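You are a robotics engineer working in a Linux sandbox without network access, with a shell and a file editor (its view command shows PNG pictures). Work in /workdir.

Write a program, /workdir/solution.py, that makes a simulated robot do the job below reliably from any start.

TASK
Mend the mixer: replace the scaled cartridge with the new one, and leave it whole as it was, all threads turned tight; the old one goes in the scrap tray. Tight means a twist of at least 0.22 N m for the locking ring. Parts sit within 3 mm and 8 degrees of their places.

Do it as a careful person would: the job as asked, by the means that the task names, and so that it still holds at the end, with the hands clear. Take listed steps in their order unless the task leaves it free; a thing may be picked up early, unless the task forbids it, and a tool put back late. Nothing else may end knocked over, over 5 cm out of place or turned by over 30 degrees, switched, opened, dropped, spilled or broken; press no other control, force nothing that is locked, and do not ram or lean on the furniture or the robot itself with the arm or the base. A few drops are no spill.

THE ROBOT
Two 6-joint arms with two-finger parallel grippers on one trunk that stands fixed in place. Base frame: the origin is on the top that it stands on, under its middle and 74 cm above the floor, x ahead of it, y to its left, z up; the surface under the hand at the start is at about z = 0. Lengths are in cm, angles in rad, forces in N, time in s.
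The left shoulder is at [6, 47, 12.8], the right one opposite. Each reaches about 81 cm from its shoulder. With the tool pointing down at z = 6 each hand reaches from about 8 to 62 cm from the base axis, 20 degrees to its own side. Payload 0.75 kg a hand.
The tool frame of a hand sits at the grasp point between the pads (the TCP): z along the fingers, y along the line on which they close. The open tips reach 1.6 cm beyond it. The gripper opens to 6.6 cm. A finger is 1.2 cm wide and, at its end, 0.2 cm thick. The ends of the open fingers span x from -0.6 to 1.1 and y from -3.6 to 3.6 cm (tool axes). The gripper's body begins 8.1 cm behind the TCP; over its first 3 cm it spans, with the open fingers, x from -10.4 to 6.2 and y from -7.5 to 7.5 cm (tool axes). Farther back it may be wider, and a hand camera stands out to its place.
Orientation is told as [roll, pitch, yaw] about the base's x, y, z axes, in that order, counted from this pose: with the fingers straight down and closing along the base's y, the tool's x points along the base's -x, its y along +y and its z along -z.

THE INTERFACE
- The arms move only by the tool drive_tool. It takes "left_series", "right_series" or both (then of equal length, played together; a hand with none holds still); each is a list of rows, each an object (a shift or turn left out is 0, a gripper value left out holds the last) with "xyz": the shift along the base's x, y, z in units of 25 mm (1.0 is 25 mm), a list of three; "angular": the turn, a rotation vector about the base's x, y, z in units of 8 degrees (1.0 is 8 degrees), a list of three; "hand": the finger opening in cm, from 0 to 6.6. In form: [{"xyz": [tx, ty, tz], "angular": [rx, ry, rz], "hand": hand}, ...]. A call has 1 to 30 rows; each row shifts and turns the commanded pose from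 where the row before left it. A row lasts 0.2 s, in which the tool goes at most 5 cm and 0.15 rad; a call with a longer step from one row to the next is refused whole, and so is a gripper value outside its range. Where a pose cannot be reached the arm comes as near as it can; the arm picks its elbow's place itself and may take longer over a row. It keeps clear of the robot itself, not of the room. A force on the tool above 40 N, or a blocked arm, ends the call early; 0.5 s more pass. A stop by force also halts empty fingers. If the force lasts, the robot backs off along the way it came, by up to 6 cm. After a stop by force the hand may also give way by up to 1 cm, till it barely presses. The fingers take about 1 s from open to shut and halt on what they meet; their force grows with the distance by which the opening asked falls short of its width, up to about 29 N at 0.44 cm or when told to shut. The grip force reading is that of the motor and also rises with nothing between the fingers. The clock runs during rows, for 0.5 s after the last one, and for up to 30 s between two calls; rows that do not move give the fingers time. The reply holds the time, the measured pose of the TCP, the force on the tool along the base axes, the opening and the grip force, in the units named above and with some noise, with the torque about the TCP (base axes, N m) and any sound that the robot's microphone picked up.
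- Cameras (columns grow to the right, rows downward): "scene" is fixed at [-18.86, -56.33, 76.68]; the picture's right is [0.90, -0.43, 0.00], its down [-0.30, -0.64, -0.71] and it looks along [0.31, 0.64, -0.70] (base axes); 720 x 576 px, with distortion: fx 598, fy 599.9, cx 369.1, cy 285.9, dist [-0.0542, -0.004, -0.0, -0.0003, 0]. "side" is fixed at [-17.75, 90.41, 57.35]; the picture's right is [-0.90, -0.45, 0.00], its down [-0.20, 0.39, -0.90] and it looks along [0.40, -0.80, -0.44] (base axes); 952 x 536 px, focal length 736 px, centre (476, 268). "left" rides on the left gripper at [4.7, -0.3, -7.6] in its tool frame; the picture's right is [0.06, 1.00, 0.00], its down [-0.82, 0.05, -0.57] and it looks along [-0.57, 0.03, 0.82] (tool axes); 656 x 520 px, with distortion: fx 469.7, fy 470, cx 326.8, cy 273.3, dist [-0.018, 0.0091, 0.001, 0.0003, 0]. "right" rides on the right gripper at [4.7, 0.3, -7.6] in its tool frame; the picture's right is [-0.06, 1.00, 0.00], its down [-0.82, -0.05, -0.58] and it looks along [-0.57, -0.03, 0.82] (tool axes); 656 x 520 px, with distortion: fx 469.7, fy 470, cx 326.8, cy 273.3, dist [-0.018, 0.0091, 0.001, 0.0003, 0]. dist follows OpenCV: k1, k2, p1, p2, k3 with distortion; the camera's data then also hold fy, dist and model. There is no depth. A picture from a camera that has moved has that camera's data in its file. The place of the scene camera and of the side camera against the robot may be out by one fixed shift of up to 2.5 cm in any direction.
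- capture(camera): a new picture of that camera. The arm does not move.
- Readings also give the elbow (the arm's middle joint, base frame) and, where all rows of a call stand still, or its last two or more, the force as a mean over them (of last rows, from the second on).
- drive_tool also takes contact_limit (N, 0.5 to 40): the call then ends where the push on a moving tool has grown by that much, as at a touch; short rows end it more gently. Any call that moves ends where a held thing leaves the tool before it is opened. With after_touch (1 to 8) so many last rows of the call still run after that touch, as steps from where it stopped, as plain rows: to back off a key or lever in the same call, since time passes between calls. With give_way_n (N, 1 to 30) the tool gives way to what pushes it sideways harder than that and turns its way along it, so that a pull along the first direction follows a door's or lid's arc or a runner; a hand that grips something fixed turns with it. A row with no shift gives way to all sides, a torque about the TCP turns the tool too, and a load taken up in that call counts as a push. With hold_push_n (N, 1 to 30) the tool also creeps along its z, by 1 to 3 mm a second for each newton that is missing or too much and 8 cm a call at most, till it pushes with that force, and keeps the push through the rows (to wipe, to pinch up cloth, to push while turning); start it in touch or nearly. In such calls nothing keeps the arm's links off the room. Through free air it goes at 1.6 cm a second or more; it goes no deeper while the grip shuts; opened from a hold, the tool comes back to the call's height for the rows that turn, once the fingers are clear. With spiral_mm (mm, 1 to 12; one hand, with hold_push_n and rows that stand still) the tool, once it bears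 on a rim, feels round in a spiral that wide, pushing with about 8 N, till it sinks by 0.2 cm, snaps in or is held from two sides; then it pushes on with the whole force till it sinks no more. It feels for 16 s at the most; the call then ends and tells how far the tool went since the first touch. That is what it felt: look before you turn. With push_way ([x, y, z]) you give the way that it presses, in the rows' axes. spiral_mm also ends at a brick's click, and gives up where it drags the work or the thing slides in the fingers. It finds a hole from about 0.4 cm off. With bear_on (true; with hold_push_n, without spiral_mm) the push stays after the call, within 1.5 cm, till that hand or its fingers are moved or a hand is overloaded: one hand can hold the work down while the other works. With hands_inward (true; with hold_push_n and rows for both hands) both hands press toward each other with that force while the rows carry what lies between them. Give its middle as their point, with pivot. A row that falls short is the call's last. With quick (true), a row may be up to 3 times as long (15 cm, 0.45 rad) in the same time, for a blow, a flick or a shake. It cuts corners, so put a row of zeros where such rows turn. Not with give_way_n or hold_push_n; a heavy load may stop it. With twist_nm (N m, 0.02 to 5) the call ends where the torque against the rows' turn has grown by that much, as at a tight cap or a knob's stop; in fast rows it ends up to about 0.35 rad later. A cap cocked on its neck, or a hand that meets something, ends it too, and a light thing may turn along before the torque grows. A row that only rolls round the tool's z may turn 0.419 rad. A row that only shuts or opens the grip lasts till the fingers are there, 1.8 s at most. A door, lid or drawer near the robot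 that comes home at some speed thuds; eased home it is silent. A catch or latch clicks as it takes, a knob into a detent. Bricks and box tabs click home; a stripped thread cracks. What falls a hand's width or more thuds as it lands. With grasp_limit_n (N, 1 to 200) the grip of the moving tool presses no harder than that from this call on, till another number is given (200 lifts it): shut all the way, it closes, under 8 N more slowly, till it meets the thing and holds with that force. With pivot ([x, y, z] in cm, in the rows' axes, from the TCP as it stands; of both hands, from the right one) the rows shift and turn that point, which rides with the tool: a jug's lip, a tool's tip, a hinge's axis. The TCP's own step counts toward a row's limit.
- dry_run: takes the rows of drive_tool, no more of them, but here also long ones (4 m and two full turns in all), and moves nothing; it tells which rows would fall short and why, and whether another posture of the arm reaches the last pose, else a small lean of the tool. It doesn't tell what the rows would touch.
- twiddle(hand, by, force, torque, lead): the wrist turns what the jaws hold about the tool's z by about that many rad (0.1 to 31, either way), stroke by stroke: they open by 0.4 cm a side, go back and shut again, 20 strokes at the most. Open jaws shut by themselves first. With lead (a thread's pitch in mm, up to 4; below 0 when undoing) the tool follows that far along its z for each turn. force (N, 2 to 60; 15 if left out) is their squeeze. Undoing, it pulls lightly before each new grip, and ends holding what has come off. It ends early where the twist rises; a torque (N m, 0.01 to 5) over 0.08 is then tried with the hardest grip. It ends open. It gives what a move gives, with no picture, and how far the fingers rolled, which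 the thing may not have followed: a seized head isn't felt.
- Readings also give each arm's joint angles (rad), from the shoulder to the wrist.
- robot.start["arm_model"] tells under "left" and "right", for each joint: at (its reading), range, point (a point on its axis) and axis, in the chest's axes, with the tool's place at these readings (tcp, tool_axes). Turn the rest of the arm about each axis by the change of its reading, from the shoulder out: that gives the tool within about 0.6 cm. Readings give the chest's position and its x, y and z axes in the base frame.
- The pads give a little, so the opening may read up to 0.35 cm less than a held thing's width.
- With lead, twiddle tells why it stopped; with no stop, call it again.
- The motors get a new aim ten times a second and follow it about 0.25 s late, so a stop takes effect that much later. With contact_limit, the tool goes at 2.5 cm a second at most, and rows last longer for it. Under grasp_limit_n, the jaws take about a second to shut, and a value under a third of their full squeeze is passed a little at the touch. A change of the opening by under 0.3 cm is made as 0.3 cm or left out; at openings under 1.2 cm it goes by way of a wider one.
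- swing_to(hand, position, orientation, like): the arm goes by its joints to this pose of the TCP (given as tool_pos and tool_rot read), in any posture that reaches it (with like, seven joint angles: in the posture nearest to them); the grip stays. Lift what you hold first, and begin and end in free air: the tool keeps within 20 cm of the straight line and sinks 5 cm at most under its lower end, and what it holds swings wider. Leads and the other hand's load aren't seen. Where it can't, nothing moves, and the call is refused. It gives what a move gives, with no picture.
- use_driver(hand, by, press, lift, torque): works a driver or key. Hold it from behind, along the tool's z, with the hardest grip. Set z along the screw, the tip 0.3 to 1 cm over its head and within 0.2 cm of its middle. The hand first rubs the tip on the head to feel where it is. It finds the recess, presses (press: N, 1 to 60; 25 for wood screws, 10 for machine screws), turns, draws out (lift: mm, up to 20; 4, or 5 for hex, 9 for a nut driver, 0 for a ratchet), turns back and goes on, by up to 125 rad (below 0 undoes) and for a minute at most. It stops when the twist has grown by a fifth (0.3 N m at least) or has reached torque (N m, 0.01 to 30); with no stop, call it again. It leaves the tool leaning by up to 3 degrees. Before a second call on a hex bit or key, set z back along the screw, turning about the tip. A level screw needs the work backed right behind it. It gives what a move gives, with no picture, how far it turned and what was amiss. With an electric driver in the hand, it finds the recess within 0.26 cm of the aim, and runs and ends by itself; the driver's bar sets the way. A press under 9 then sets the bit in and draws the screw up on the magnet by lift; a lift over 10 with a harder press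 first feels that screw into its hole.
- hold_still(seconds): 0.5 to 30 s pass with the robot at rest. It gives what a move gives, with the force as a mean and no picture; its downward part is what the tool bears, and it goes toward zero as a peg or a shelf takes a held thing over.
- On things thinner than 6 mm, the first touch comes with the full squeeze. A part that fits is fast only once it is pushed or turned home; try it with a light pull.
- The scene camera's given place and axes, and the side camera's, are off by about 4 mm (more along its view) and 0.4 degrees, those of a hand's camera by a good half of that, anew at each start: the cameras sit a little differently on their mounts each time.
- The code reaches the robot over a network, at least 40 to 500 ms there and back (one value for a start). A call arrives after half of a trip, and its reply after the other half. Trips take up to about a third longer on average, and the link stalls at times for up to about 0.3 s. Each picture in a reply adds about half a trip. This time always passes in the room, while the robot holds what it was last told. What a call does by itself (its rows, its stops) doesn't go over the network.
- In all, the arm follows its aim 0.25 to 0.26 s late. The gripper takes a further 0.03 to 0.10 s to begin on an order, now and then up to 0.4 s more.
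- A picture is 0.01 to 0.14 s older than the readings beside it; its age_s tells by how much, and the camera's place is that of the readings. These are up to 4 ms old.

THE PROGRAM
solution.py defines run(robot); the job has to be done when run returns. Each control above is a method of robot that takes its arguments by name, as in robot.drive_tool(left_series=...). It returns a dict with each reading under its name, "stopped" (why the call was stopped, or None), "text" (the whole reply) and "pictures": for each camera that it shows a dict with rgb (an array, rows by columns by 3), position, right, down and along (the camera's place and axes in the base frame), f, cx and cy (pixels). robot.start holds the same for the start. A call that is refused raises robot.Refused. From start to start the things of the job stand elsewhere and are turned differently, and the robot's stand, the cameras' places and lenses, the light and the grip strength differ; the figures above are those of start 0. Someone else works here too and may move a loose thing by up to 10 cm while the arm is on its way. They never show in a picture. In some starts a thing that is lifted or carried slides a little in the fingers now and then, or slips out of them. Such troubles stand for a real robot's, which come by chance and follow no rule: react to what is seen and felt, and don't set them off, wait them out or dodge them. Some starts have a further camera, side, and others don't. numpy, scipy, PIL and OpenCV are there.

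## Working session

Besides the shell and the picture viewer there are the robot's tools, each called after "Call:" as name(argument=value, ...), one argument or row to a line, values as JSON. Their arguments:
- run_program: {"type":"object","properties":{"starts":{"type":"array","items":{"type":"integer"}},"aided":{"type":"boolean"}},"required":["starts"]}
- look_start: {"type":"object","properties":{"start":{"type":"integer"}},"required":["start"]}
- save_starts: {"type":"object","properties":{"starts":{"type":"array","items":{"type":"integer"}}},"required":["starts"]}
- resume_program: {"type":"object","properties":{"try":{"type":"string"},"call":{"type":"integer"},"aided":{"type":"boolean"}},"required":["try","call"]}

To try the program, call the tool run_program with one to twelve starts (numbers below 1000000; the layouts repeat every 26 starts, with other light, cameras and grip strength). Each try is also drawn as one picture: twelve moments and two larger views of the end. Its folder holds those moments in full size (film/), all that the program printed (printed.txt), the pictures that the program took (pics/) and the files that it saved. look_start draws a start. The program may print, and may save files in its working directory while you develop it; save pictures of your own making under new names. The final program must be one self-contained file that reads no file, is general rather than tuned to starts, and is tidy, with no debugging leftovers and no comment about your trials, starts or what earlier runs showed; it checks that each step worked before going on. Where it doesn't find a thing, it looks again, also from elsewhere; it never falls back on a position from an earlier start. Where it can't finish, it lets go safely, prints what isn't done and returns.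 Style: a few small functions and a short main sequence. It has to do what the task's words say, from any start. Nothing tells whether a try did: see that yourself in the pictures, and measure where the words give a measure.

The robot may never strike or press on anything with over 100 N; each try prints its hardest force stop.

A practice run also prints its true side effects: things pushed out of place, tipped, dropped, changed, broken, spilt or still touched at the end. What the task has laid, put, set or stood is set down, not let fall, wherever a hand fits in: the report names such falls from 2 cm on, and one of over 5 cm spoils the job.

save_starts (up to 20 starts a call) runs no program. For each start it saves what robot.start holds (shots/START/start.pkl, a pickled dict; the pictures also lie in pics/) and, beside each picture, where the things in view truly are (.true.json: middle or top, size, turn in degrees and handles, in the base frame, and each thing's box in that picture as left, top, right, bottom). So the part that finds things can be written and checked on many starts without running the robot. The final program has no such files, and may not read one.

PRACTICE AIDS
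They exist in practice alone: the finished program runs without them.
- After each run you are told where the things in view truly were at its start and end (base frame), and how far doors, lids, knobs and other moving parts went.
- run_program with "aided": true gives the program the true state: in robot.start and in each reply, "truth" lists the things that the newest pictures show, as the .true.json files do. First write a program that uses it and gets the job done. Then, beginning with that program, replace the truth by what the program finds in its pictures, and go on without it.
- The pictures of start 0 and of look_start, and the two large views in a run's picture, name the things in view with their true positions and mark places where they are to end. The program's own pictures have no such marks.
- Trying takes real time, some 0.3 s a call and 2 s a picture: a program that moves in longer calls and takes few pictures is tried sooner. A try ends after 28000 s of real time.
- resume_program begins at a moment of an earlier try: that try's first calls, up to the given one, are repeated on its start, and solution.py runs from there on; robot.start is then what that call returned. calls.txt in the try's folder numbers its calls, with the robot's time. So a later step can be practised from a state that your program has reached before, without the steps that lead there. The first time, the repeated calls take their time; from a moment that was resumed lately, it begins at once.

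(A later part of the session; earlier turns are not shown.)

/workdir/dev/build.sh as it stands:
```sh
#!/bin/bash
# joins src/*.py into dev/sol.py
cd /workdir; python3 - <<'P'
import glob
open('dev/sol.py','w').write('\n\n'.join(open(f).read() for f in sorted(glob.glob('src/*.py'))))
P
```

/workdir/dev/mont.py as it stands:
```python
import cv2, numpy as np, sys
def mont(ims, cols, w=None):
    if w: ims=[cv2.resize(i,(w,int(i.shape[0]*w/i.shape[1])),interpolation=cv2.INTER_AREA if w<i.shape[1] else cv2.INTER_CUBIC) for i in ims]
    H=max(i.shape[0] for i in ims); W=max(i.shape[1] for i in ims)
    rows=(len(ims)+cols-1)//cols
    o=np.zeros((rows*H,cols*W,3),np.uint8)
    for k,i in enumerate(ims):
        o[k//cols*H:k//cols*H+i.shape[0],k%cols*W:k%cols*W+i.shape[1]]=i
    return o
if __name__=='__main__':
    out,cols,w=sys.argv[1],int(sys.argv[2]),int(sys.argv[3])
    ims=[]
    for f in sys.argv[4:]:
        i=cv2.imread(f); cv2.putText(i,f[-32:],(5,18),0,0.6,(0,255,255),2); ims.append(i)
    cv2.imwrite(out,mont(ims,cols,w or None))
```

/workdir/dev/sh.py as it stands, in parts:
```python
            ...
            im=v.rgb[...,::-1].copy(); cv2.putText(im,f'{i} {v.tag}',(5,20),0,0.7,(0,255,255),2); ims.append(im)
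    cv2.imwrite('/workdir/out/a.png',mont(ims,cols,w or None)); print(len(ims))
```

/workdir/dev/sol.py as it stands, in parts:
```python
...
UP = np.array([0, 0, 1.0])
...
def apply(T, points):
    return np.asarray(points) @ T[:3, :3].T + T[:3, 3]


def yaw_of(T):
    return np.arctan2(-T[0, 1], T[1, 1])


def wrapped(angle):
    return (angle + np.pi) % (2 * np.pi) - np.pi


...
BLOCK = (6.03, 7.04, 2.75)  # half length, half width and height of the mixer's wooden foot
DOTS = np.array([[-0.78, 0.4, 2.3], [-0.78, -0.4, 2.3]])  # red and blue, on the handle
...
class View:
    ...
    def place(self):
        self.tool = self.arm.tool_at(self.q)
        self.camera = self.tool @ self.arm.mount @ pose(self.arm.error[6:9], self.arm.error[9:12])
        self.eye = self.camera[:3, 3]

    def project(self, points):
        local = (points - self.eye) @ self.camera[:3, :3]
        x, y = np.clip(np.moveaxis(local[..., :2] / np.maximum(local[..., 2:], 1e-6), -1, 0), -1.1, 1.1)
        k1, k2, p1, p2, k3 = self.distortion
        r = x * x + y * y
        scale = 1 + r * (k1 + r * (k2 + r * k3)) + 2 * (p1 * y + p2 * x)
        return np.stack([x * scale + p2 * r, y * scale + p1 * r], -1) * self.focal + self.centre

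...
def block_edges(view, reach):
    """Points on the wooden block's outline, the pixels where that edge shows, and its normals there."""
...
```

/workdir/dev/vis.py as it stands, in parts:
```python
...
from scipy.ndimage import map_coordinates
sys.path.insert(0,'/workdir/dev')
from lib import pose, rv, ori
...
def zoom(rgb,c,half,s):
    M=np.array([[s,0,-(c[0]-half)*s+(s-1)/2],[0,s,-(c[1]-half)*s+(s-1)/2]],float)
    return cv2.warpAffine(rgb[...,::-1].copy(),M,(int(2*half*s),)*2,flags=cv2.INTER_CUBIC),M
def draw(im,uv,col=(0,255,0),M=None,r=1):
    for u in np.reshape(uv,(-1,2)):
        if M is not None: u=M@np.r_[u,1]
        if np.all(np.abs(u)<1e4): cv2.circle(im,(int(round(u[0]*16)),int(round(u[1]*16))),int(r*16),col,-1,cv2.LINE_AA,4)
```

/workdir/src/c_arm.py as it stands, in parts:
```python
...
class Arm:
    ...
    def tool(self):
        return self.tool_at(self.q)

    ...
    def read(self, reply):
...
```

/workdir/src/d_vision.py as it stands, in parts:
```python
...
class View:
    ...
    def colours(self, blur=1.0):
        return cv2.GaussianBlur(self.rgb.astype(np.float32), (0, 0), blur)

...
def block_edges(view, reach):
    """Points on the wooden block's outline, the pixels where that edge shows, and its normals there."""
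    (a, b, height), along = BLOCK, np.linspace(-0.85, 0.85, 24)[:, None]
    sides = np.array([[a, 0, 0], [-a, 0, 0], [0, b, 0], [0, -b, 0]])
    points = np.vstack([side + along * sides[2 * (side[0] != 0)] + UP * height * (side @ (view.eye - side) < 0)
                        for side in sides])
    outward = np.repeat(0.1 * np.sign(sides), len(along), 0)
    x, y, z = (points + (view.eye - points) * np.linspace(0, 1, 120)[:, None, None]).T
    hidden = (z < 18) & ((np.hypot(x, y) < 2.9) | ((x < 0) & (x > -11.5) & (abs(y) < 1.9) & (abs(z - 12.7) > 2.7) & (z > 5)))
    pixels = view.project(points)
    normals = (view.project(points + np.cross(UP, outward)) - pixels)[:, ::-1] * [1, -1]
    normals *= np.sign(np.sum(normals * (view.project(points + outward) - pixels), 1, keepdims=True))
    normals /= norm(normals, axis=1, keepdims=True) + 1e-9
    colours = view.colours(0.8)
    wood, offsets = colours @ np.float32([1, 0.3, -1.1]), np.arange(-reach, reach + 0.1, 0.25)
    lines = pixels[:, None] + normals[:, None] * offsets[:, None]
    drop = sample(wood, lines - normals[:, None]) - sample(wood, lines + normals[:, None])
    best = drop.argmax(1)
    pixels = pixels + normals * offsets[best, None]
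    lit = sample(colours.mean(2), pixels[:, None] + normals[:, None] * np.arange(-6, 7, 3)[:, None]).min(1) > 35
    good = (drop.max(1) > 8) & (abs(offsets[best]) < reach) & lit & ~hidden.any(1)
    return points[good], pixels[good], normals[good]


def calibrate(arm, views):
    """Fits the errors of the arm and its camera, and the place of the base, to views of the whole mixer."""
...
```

```bash
cd /workdir; cut -c1-520 runs/013_start18/out.txt | grep -v VIEW; grep -h "calib\|time\|Error" runs/013*/out.txt
```

```text
#1 r 2 swing p=[ 20.3  -29.85  33.68] tilt=[-0.4 -0.5] yaw=-0.1 F=[5.1 4.8 4.9] Tz=0.09 w=6.61 g=0.0 
#2 l 3 swing p=[20.32 29.83 33.7 ] tilt=[-0.4  0.4] yaw=-0.3 F=[ 3.2 -2.7  4.1] Tz=-0.14 w=6.61 g=0.1 
#3 l 6 move p=[15.8  22.34 31.62] tilt=[-0.2  0.8] yaw=-89.1 F=[-2.1  5.7 -4.3] Tz=0.1 w=6.61 g=0.2 
first [-17.18 -13.66   0.03]
#5 l 11 move p=[ 4.03 -4.17 28.11] tilt=[0. 0.] yaw=135.1 F=[-4.   8.7 -5.9] Tz=0.13 w=6.61 g=0.1 
#7 l 13 move p=[ 6.32 -0.71 21.75] tilt=[-0.3  0.5] yaw=178.7 F=[ 3.8 -8.1  2.2] Tz=-0.08 w=6.61 g=0.0 
#9 l 16 move p=[ 4.39  4.7  27.7 ] tilt=[-0.4  0.4] yaw=-134.7 F=[ 0.1 -1.1 -4.4] Tz=-0.09 w=6.61 g=0.1 
#11 l 18 move p=[ 0.52  5.7  21.69] tilt=[ 0.4 -0.8] yaw=-89.7 F=[ 3.9 -5.6  2.7] Tz=-0.06 w=6.61 g=0.0 
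#13 l 20 move p=[-4.42  4.79 27.83] tilt=[-0.2 -0. ] yaw=-45.4 F=[ 0.2  4.6 -4.9] Tz=-0.1 w=6.61 g=0.0 
#15 l 22 move p=[-5.82 -0.23 22.47] tilt=[ 0.2 -0.6] yaw=0.1 F=[1.5 1.8 0. ] Tz=-0.12 w=6.61 g=0.0 
#17 l 25 move p=[-4.39 -4.28 27.56] tilt=[-0.2  0.6] yaw=44.4 F=[-0.7  8.7 -5.1] Tz=-0.12 w=6.61 g=0.0 
#19 l 27 move p=[ 0.09 -6.1  22.43] tilt=[ 0.4 -0.6] yaw=89.8 F=[-0.8 -0.9  1.9] Tz=-0.06 w=6.61 g=0.1 
calib (457, np.float64(0.13402964906103615)) [-0.36 -0.38 -0.29  4.49 -0.85  1.19] [  0.01  -0.29  -0.05  -0.    -0.    -0.   -15.45 -11.6    0.01] 13.22087049484253
#21 l 30 move p=[ 0.45 -0.48 20.  ] tilt=[-0.4  1.1] yaw=81.5 F=[ 2.7 -8.   1.8] Tz=0.11 w=6.61 g=0.0 
#23 l 33 move p=[-0.02 -0.1  20.38] tilt=[0.1 0.2] yaw=-0.1 F=[ 2.3 -8.4  1.6] Tz=0.16 w=6.61 g=0.0 
#25 l 36 move p=[-0.15  0.01 20.58] tilt=[-0.  -0.2] yaw=-90.2 F=[ 2.  -5.8  0.7] Tz=0.08 w=6.61 g=0.2 
#27 l 40 move p=[-0.04  0.09 20.59] tilt=[-0.2  0. ] yaw=179.9 F=[-0.6 -2.7 -0.4] Tz=0.11 w=6.61 g=0.0 
#29 l 41 move p=[-0.1   0.3  23.94] tilt=[-0.3  0.8] yaw=179.5 F=[-1.   1.5 -3.9] Tz=-0.01 w=6.61 g=0.1 
#30 l 47 move p=[ 4.15 18.67 34.23] tilt=[ 0.4 -0.8] yaw=-0.1 F=[-0.5 -0.3 -3.8] Tz=-0.09 w=6.61 g=0.0 
#31 r 50 move p=[-11.12 -11.89  26.01] tilt=[3.2 2.5] yaw=45.6 F=[  0.5 -12.   -6.4] Tz=-0.07 w=6.61 g=0.0 
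#33 r 52 move p=[-4.11 -9.03 19.3 ] tilt=[2.1 4.8] yaw=66.5 F=[0.4 1.9 3.4] Tz=-0.09 w=6.61 g=0.1 
#35 r 53 move p=[ -2.46 -15.13  26.68] tilt=[-0.3  0.7] yaw=81.6 F=[ 0.9  1.5 -3. ] Tz=-0.08 w=6.61 g=0.1 
#37 r 55 move p=[ 2.73 -9.85 19.91] tilt=[-0.6  5. ] yaw=105.9 F=[-3.  -8.2 -2.7] Tz=-0.07 w=6.61 g=0.0 
#39 r 57 move p=[ 15.99 -17.86  25.97] tilt=[-8.9 10.4] yaw=131.0 F=[-7.3 -8.8 -6.6] Tz=-0.12 w=6.61 g=0.1 
#41 r 59 move p=[  0.07 -11.21  21.72] tilt=[-0.5  3.6] yaw=92.0 F=[1.6 7.9 3.6] Tz=0.1 w=6.61 g=0.1 
calib (280, np.float64(0.26575267390879265)) [-0.08  2.79 -1.96 -0.15  3.89  0.02] [  0.07   0.99  -1.38   0.     0.     0.   -15.46 -12.45  -0.01] 28.21634840965271
#43 r 64 move p=[  4.29 -42.34  34.29] tilt=[0.3 0.3] yaw=0.1 F=[0.6 1.5 0.5] Tz=0.14 w=6.61 g=0.1 
DRY 0 {'stopped': None, 'text': 'every row is in reach', 'every row is in reach': '', 'pictures': {}}
DRY 45 {'stopped': None, 'text': 'every row is in reach', 'every row is in reach': '', 'pictures': {}}
DRY 135 {'stopped': None, 'text': 'left hand would fall short: row 1 (row 1: joint 6 at its end (1 is at the shoulder); short by 11.8 cm and 0.716 rad; another posture of the arm reaches the last pose)', 'left hand would fall short': 'row 1 (row 1: joint 6 at its end (1 is at the shoulder); short by 11.8 cm and 0.716 rad; another posture of the arm reaches the last pose)', 'pictures': {}}
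DRY 180 {'stopped': None, 'text': 'left hand would fall short: row 1 (row 1: joint 6 at its end (1 is at the shoulder); short by 17.2 cm and 1.396 rad; another posture of the arm reaches the last pose)', 'left hand would fall short': 'row 1 (row 1: joint 6 at its end (1 is at the shoulder); short by 17.2 cm and 1.396 rad; another posture of the arm reaches the last pose)', 'pictures': {}}
DRY -135 {'stopped': None, 'text': "left hand would fall short: row 1 (row 1: the arm would meet the robot's body; short by 2.6 cm and 0.157 rad; no clear posture reaches the last pose from here; it does with the tool turned by [-0.262, 0.017, -0.017] rad about the base axes)", 'left hand would fall short': "row 1 (row 1: the arm would meet the robot's body; short by 2.6 cm and 0.157 rad; no clear posture reaches the last pose from here; it does with the tool turned by [-0.262, 0.017, -0.017] rad about the base axe
DRY -90 {'stopped': None, 'text': 'every row is in reach', 'every row is in reach': '', 'pictures': {}}
DRY -45 {'stopped': None, 'text': 'every row is in reach', 'every row is in reach': '', 'pictures': {}}
#44 l 66 move p=[ 4.18 18.95 41.07] tilt=[ 0.9 -1.4] yaw=0.5 F=[-2.3  3.2 -7.5] Tz=-0.03 w=6.61 g=0.1 
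time 30.41637110710144
calib (352, np.float64(0.12416246807175396)) [ 0.54 -0.32  0.41  0.93 -4.68  3.07] [ -0.16   0.13   0.    -0.    -0.    -0.   -17.28 -11.48  -0.02] 11.969378471374512
calib (263, np.float64(0.3462595153390639)) [-0.69  2.01 -2.16  4.02  3.44  0.41] [ -0.23   0.9   -1.52   0.02  -0.    -0.   -15.24 -12.43  -0.02] 25.028247356414795
time 33.838526487350464
calib (457, np.float64(0.13402964906103615)) [-0.36 -0.38 -0.29  4.49 -0.85  1.19] [  0.01  -0.29  -0.05  -0.    -0.    -0.   -15.45 -11.6    0.01] 13.22087049484253
calib (280, np.float64(0.26575267390879265)) [-0.08  2.79 -1.96 -0.15  3.89  0.02] [  0.07   0.99  -1.38   0.     0.     0.   -15.46 -12.45  -0.01] 28.21634840965271
time 30.41637110710144
calib (416, np.float64(0.12387744026508575)) [-0.57  0.14 -0.28  1.73 -1.72 -1.94] [ -0.12  -0.01   0.26  -0.    -0.     0.   -16.69 -12.19   0.01] 13.674407720565796
calib (298, np.float64(0.357150006343708)) [-0.15  2.05 -0.95 -2.74  2.53 -5.78] [ -0.29   1.08  -1.41   0.02   0.     0.   -16.62 -11.57  -0.  ] 28.378127813339233
time 37.63400387763977
calib (316, np.float64(0.1260507034974762)) [-0.72 -0.6   0.47  3.73 -0.97 -0.32] [  0.06  -0.06  -0.68   0.     0.    -0.   -15.96  -1.7    0.  ] 10.58834958076477
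calib (219, np.float64(0.5312352503655257)) [-0.32 -0.34  2.16  4.09 -0.53 -1.87] [ -0.17   0.19  -1.03  -0.01   0.01   0.01 -14.85  -2.71   0.01] 25.96033763885498
time 34.68891620635986
```

```bash
cd /workdir && grep -n "stopped'" runs/013_start13/out.txt | grep -v DRY | cut -c1-400; cat > dev/v.py <<'E'
import sys,pickle,glob; sys.path.insert(0,'/workdir/dev')
import sol; from sol import *
from mont import mont
from vis import zoom,draw
np.set_printoptions(precision=2,suppress=True,linewidth=200)
def load(run,s=''): return pickle.load(open(sorted(glob.glob(f'/workdir/runs/{run}_start{s}{"*" if s=="" else ""}/log.pkl'))[-1],'rb'))
def bright(v): return np.clip((v.rgb/255.)**.7*280,0,255).astype(np.uint8)
def pic(v,tag=''):
    im=bright(v)[...,::-1].copy(); cv2.putText(im,tag,(5,22),0,0.7,(0,255,255),2); return im
def over(v,X,c=None,half=None,size=384,r=1.1,tag=''):
    u=v.project(X) if len(X) else None
    if half is None: half=max(np.ptp(np.clip(u,0,660),axis=0).max()*.58,20)
    c=(np.clip(u,0,660).min(0)+np.clip(u,0,660).max(0))/2 if c is None else v.project(c)
    im,M=zoom(bright(v),c,half,size/2/half)
    if len(X): draw(im,u,M=M,r=r)
    im=cv2.resize(im,(size,size)); cv2.putText(im,tag,(5,18),0,0.55,(0,255,255),2); return im
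def save(ims,cols,w=None): cv2.imwrite('/workdir/out/a.png',mont(ims,cols,w))
if __name__=='__main__':
    V=load(sys.argv[1],sys.argv[2])['views']; cols,w=int(sys.argv[3]),int(sys.argv[4]); sel=sys.argv[5:]
    save([pic(v,f'{i} {v.tag[-40:]}') for i,v in enumerate(V) if not sel or str(i) in sel or any(not s.isdigit() and s in v.tag for s in sel)],cols,w or None)
E
python3 - <<'E'
import sys; sys.path.insert(0,'dev')
from v import *
ims=[]
for s,sel in ((18,range(13,19)),(7,range(0,18))):
  d=load('013',s)
  for i in sel:
    v=d['views'][i]; v.place(); im=pic(v,f'{s} {i} {v.arm.side}'); P,u,n=block_edges(v,3); draw(im,u,r=2); draw(im,v.project(DOTS+UP*15.3),(255,0,255),r=1.5)
    a,b,h=BLOCK; draw(im,v.project(np.array([[x,y,z] for x in(a,-a) for y in(b,-b) for z in(0,h)])),(0,0,255),r=3); ims.append(im)
save(ims,6,328)
E
```

```text
57:#47 l 73 move p=[-13.28   4.56  10.22] tilt=[0.5 3.4] yaw=-122.1 F=[-1.3  1.7  0.4] Tz=-0.15 w=6.58 g=0.0 {'stopped': 'stopped in row 3 (left hand): the force on the tool passed its limit at 52 N (the readings are from after the stop); the commanded pose is now the measured one', 'heard': 'pop'}
```

View /workdir/out/a.png

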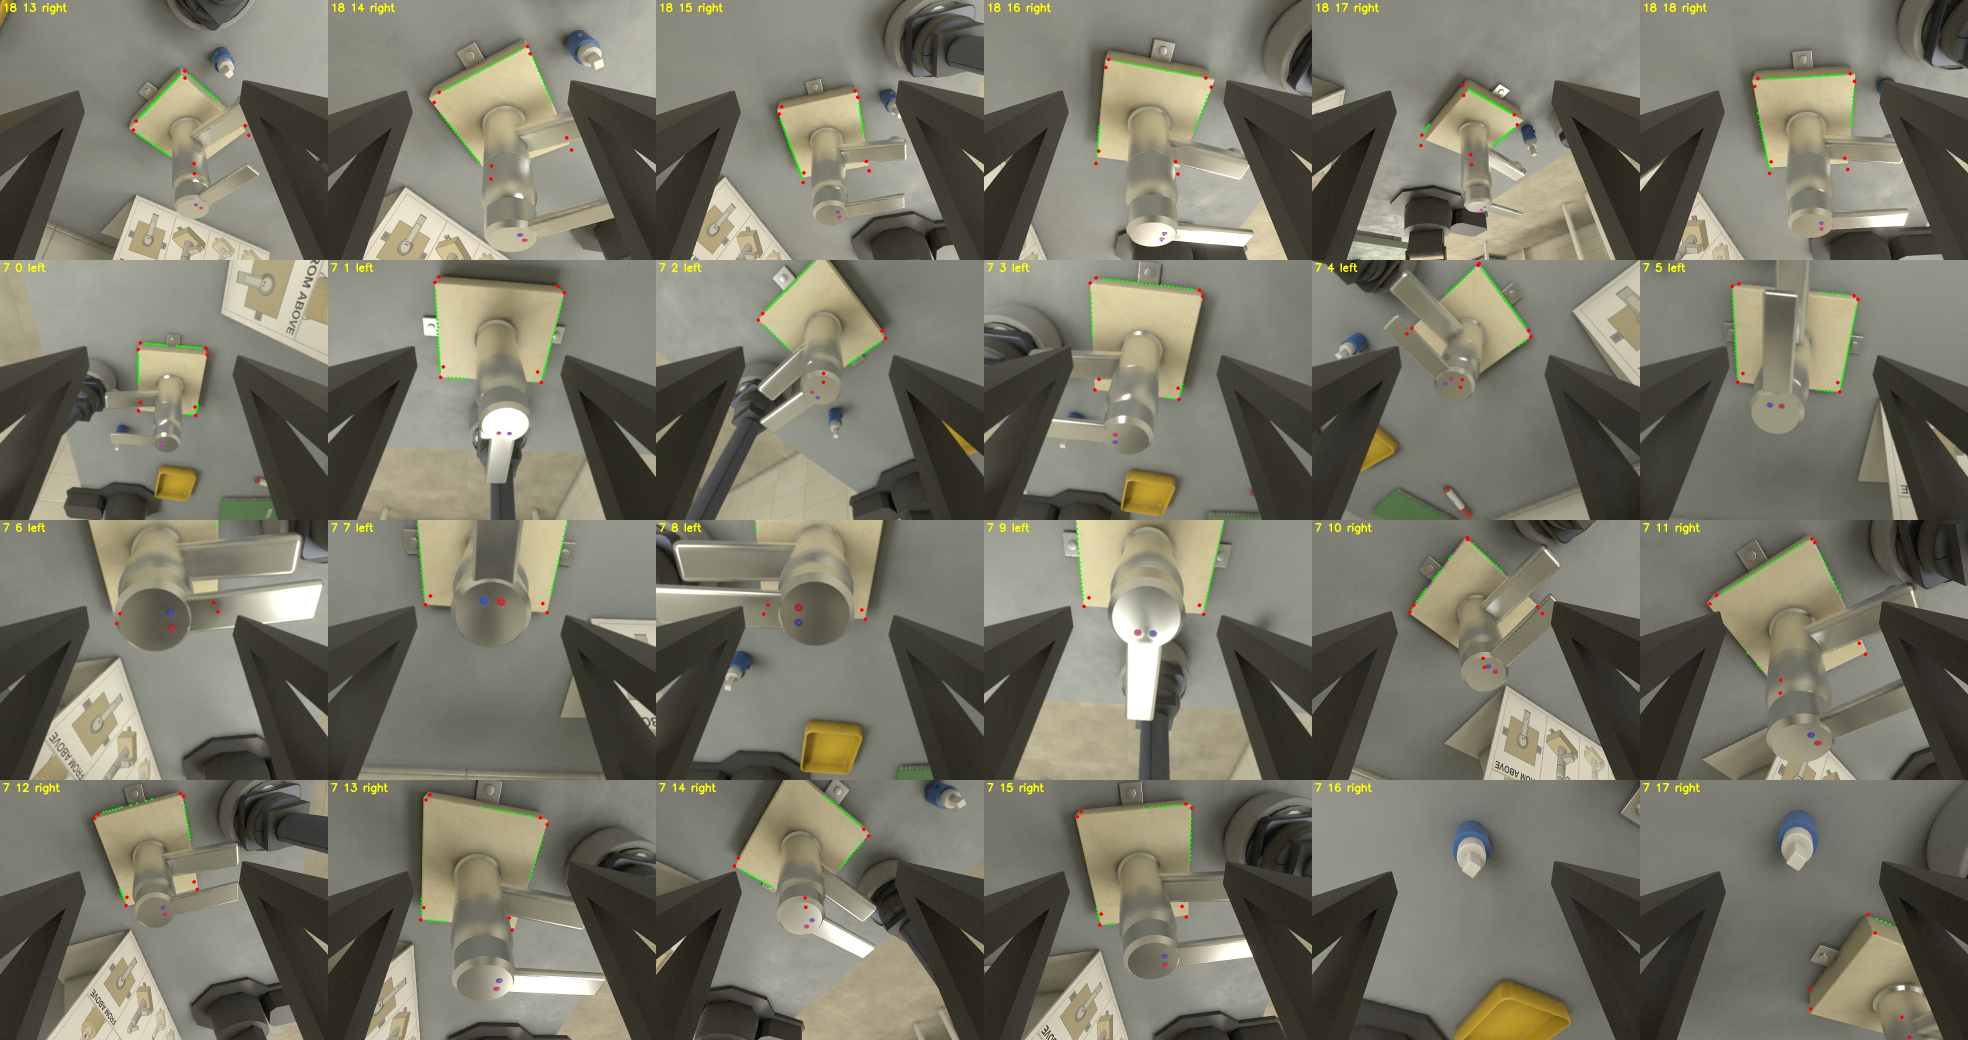

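```bash
cd /workdir && python3 - <<'E'
s=open('src/d_vision.py').read()
s=s.replace("""    wood, offsets = colours @ np.float32([1, 0.3, -1.1]), np.arange(-reach, reach + 0.1, 0.25)
""","""    wood, offsets = WOOD(colours, reach), np.arange(-reach, reach + 0.1, 0.25)
""")
open('dev/tmp_d.py','w').write(s)
import sys; sys.path.insert(0,'dev')
from v import *
exec(s,sol.__dict__)
F=dict(old=lambda c,r:c@np.float32([1,.3,-1.1]), chroma=lambda c,r:400*(c@np.float32([.7,.3,-1]))/(c.sum(2)+30), lin=lambda c,r:c@np.float32([1,.4,-1.4]))
F['mix']=lambda c,r:F['chroma' if r>3 else 'old'](c,r)
for st in (5,18,7,13):
  d=load('013',st)
  for A in 'LR':
    arm=d[A]; V=[v for v in d['views'] if v.arm is arm and v.tool[2,3]>16]
    for n in ('old','chroma','mix'):
        sol.WOOD=F[n]; arm.error=np.r_[np.zeros(12),d['L'].error[12:]]
        for v in V: v.place()
        r=sol.calibrate(arm,V); print(st,A,len(V),n,r[0],r[1].round(3),np.degrees(arm.error[:6]),arm.error[6:9],np.degrees(arm.error[9:12]),arm.error[12:14],np.degrees(arm.error[14]).round(1))
E
python3 - <<'E'
import sys; sys.path.insert(0,'/workdir/dev')
from v import *
ims=[]
for st in (5,7,13):
  d=load('013',st); tr={o['name']:o for o in d['start']}; C=(np.array(tr['new cartridge']['centre'])-tr['mixer shroud']['centre'])*[1,1,0]
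  for v in d['views']:
    if v.tool[2,3]<14:
        v.place(); ims.append(over(v,[],C+UP*3,95,400,tag=f"{st} lug at {wrapped(np.radians(tr['new cartridge']['yaw']+90)-yaw_of(v.tool))*57.3:.0f}"))
save(ims,4)
E
```

```text
5 L 12 old 505 0.121 [-0.08  0.16 -0.26  1.75 -1.82 -1.37] [-0.19  0.02  0.26] [-0.08  0.    0.06] [-16.43 -12.02] 0.5
5 L 12 chroma 501 0.261 [-0.02  0.32 -0.26  1.8  -1.9  -1.42] [-0.18  0.05  0.44] [-0.04 -0.03  0.04] [-16.39 -11.98] 0.5
5 L 12 mix 501 0.122 [-0.01  0.16 -0.28  1.75 -1.8  -1.38] [-0.19  0.02  0.27] [-0.08  0.    0.07] [-16.37 -12.03] 0.5
5 R 5 old 298 0.365 [-0.06  2.06 -0.98 -2.73  2.55 -5.78] [-0.28  1.07 -1.41] [0.89 0.06 0.02] [-16.54 -11.57] -0.3
5 R 5 chroma 295 0.242 [-0.08  0.42  0.13 -2.03  0.93 -4.57] [ 0.03  0.26 -0.02] [ 0.35  0.01 -0.06] [-16.04 -12.08] 0.9
5 R 5 mix 276 0.093 [-0.07  0.67 -0.69 -2.02  1.36 -4.68] [ 0.   -0.01  0.01] [ 0.08 -0.08 -0.12] [-16.14 -12.15] 0.6
18 L 13 old 550 0.141 [-0.15 -0.32 -0.28  4.42 -0.91  0.76] [ 0.05 -0.19 -0.04] [ 0.13 -0.19 -0.16] [-15.26 -11.73] 1.1
18 L 13 chroma 530 0.261 [-0.04 -0.12 -0.37  4.42 -0.99  0.69] [ 0.05 -0.16  0.14] [ 0.17 -0.2  -0.16] [-15.19 -11.67] 1.3
18 L 13 mix 544 0.147 [-0.01 -0.32 -0.28  4.41 -0.91  0.77] [ 0.05 -0.19 -0.04] [ 0.12 -0.19 -0.16] [-15.15 -11.74] 1.2
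18 R 6 old 273 0.264 [-0.09  2.59 -1.59 -0.07  3.68  0.1 ] [ 0.13  1.   -1.43] [0.25 0.05 0.02] [-15.37 -12.43] -0.4
18 R 6 chroma 330 0.247 [-0.09  0.13  0.55  0.35  2.01  1.12] [0.19 0.32 0.22] [0.39 0.17 0.11] [-15.1  -12.11] 0.5
18 R 6 mix 317 0.089 [-0.07  0.28 -0.17  0.28  2.36  1.01] [ 0.09 -0.03  0.24] [-0.01  0.16  0.11] [-15.27 -12.19] 0.1
7 L 10 old 408 0.134 [-0.24 -0.54  0.38  3.72 -0.99 -0.55] [ 0.07 -0.02 -0.65] [0.12 0.03 0.02] [-15.57  -1.77] 0.9
7 L 10 chroma 404 0.249 [-0.06 -0.18  0.14  3.75 -1.07 -0.63] [ 0.06  0.05 -0.54] [0.16 0.05 0.04] [-15.46  -1.64] 1.1
7 L 10 mix 399 0.137 [-0.03 -0.54  0.4   3.73 -1.01 -0.56] [ 0.07 -0.02 -0.65] [0.12 0.04 0.03] [-15.39  -1.79] 1.2
7 R 6 old 209 0.46 [-0.25 -0.19  2.01  4.09 -0.57 -1.67] [-0.16  0.21 -1.04] [-0.47  0.79  0.33] [-14.82  -2.83] 0.4
7 R 6 chroma 205 0.254 [-0.51 -0.13  0.64  4.29  0.49 -3.34] [-0.16  0.14  0.23] [0.27 0.44 0.21] [-14.95  -2.24] -1.9
7 R 6 mix 206 0.147 [-0.55 -0.14  0.74  4.5   0.5  -3.14] [-0.08  0.08  0.04] [0.08 0.31 0.15] [-14.86  -2.23] -1.9
13 L 12 old 428 0.153 [-0.18 -0.29  0.26  1.07 -4.48  1.  ] [0.06 0.17 0.13] [ 0.01 -0.07 -0.08] [-17.31 -12.04] 0.3
13 L 12 chroma 422 0.242 [-0.03 -0.15  0.13  1.02 -4.48  1.04] [0.06 0.15 0.3 ] [-0.01 -0.08 -0.09] [-17.26 -11.98] 0.4
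13 L 12 mix 427 0.17 [-0.03 -0.3   0.26  1.06 -4.47  1.  ] [0.06 0.17 0.14] [ 0.01 -0.07 -0.08] [-17.19 -12.06] 0.5
13 R 5 old 263 0.353 [-0.83  1.99 -2.11  4.01  3.42  0.42] [-0.25  0.9  -1.52] [ 0.87 -0.2  -0.07] [-15.37 -12.43] -1.2
13 R 5 chroma 234 0.26 [-0.74  0.19 -0.39  4.34  1.01  1.72] [-0.05  0.25 -0.03] [0.6  0.06 0.09] [-14.9  -13.09] 0.3
13 R 5 mix 216 0.117 [-0.79  0.24 -0.82  4.43  1.36  1.53] [-0.1  -0.04 -0.03] [ 0.26 -0.01  0.05] [-15.01 -12.99] -0.2
```

View /workdir/out/a.png

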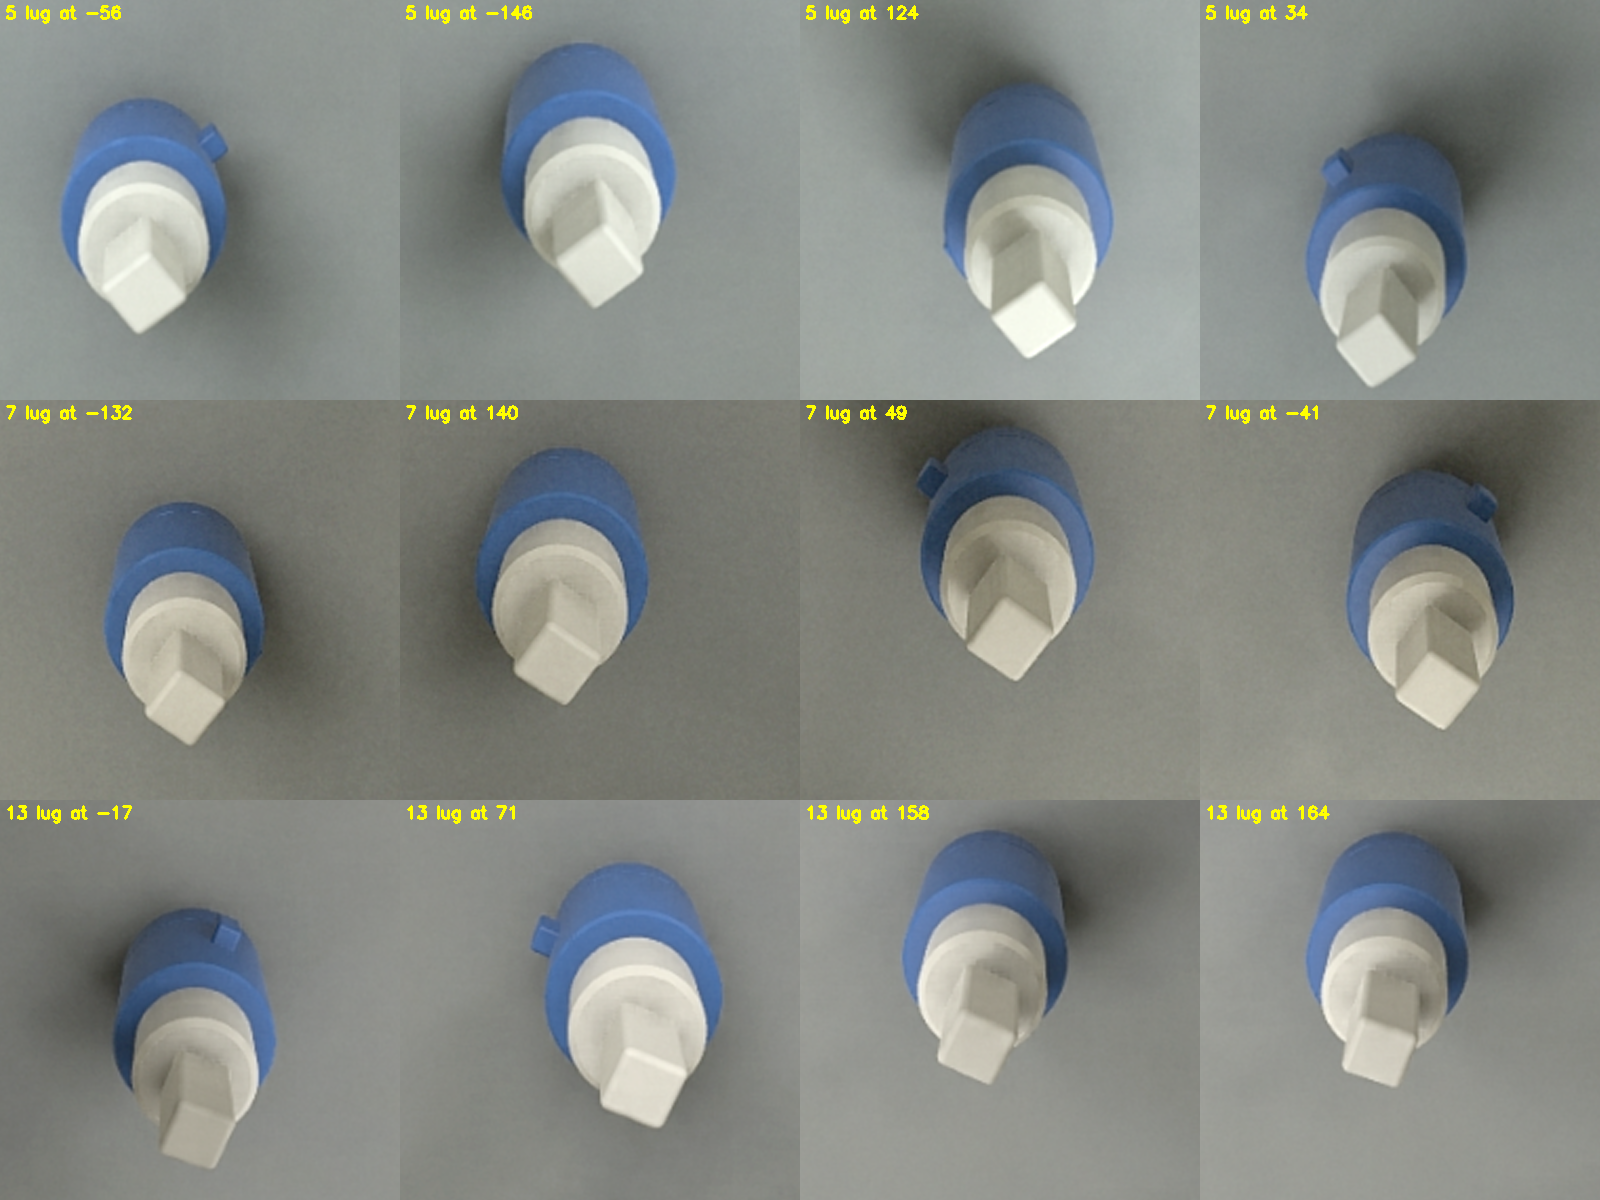

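```bash
cd /workdir && python3 - <<'E'
s=open('src/d_vision.py').read()
s=s.replace("""    wood, offsets = colours @ np.float32([1, 0.3, -1.1]), np.arange(-reach, reach + 0.1, 0.25)
""","""    tint = 400 * colours @ np.float32([0.7, 0.3, -1]) / (colours.sum(2) + 30)  # blind to shade, but coarse
    wood, offsets = tint if reach > 3 else colours @ np.float32([1, 0.3, -1.1]), np.arange(-reach, reach + 0.1, 0.25)
""")
open('src/d_vision.py','w').write(s)
E
dev/build.sh; python3 - <<'E'
import sys; sys.path.insert(0,'/workdir/dev')
from v import *
ims=[]
for st in (5,7,18,13):
  d=load('013',st)
  for A in 'LR':
    arm=d[A]; V=[v for v in d['views'] if v.arm is arm]
    im=np.max([cv2.GaussianBlur(v.rgb,(0,0),.6) for v in V],0); v=V[0]; v.rgb=im; arm.error[6:12]=0; v.place()
    print(st,A,arm.mount[:3,3],v.focal,v.centre,v.opening)
    for k in(-1,1):
        X=apply(v.tool,[[x,k*y,1.6] for x in(-.6,.6) for y in(3.3,3.5)]); ims.append(over(v,X,X.mean(0),60,320,r=2,tag=f'{st}{A}'))
save(ims,4)
E
```

```text
5 L [ 4.6  -0.27 -7.57] [469.7 470. ] [326.8 273.3] 6.59
5 R [ 4.88  0.34 -7.64] [469.7 470. ] [326.8 273.3] 6.59
7 L [ 4.62 -0.34 -7.54] [469.7 470. ] [326.8 273.3] 6.59
7 R [ 4.77  0.44 -7.61] [469.7 470. ] [326.8 273.3] 6.59
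18 L [ 4.83 -0.27 -7.53] [469.7 470. ] [326.8 273.3] 6.61
18 R [ 4.56  0.14 -7.64] [469.7 470. ] [326.8 273.3] 6.61
13 L [ 4.58 -0.35 -7.51] [469.7 470. ] [326.8 273.3] 6.6
13 R [ 4.85  0.44 -7.65] [469.7 470. ] [326.8 273.3] 6.6
```

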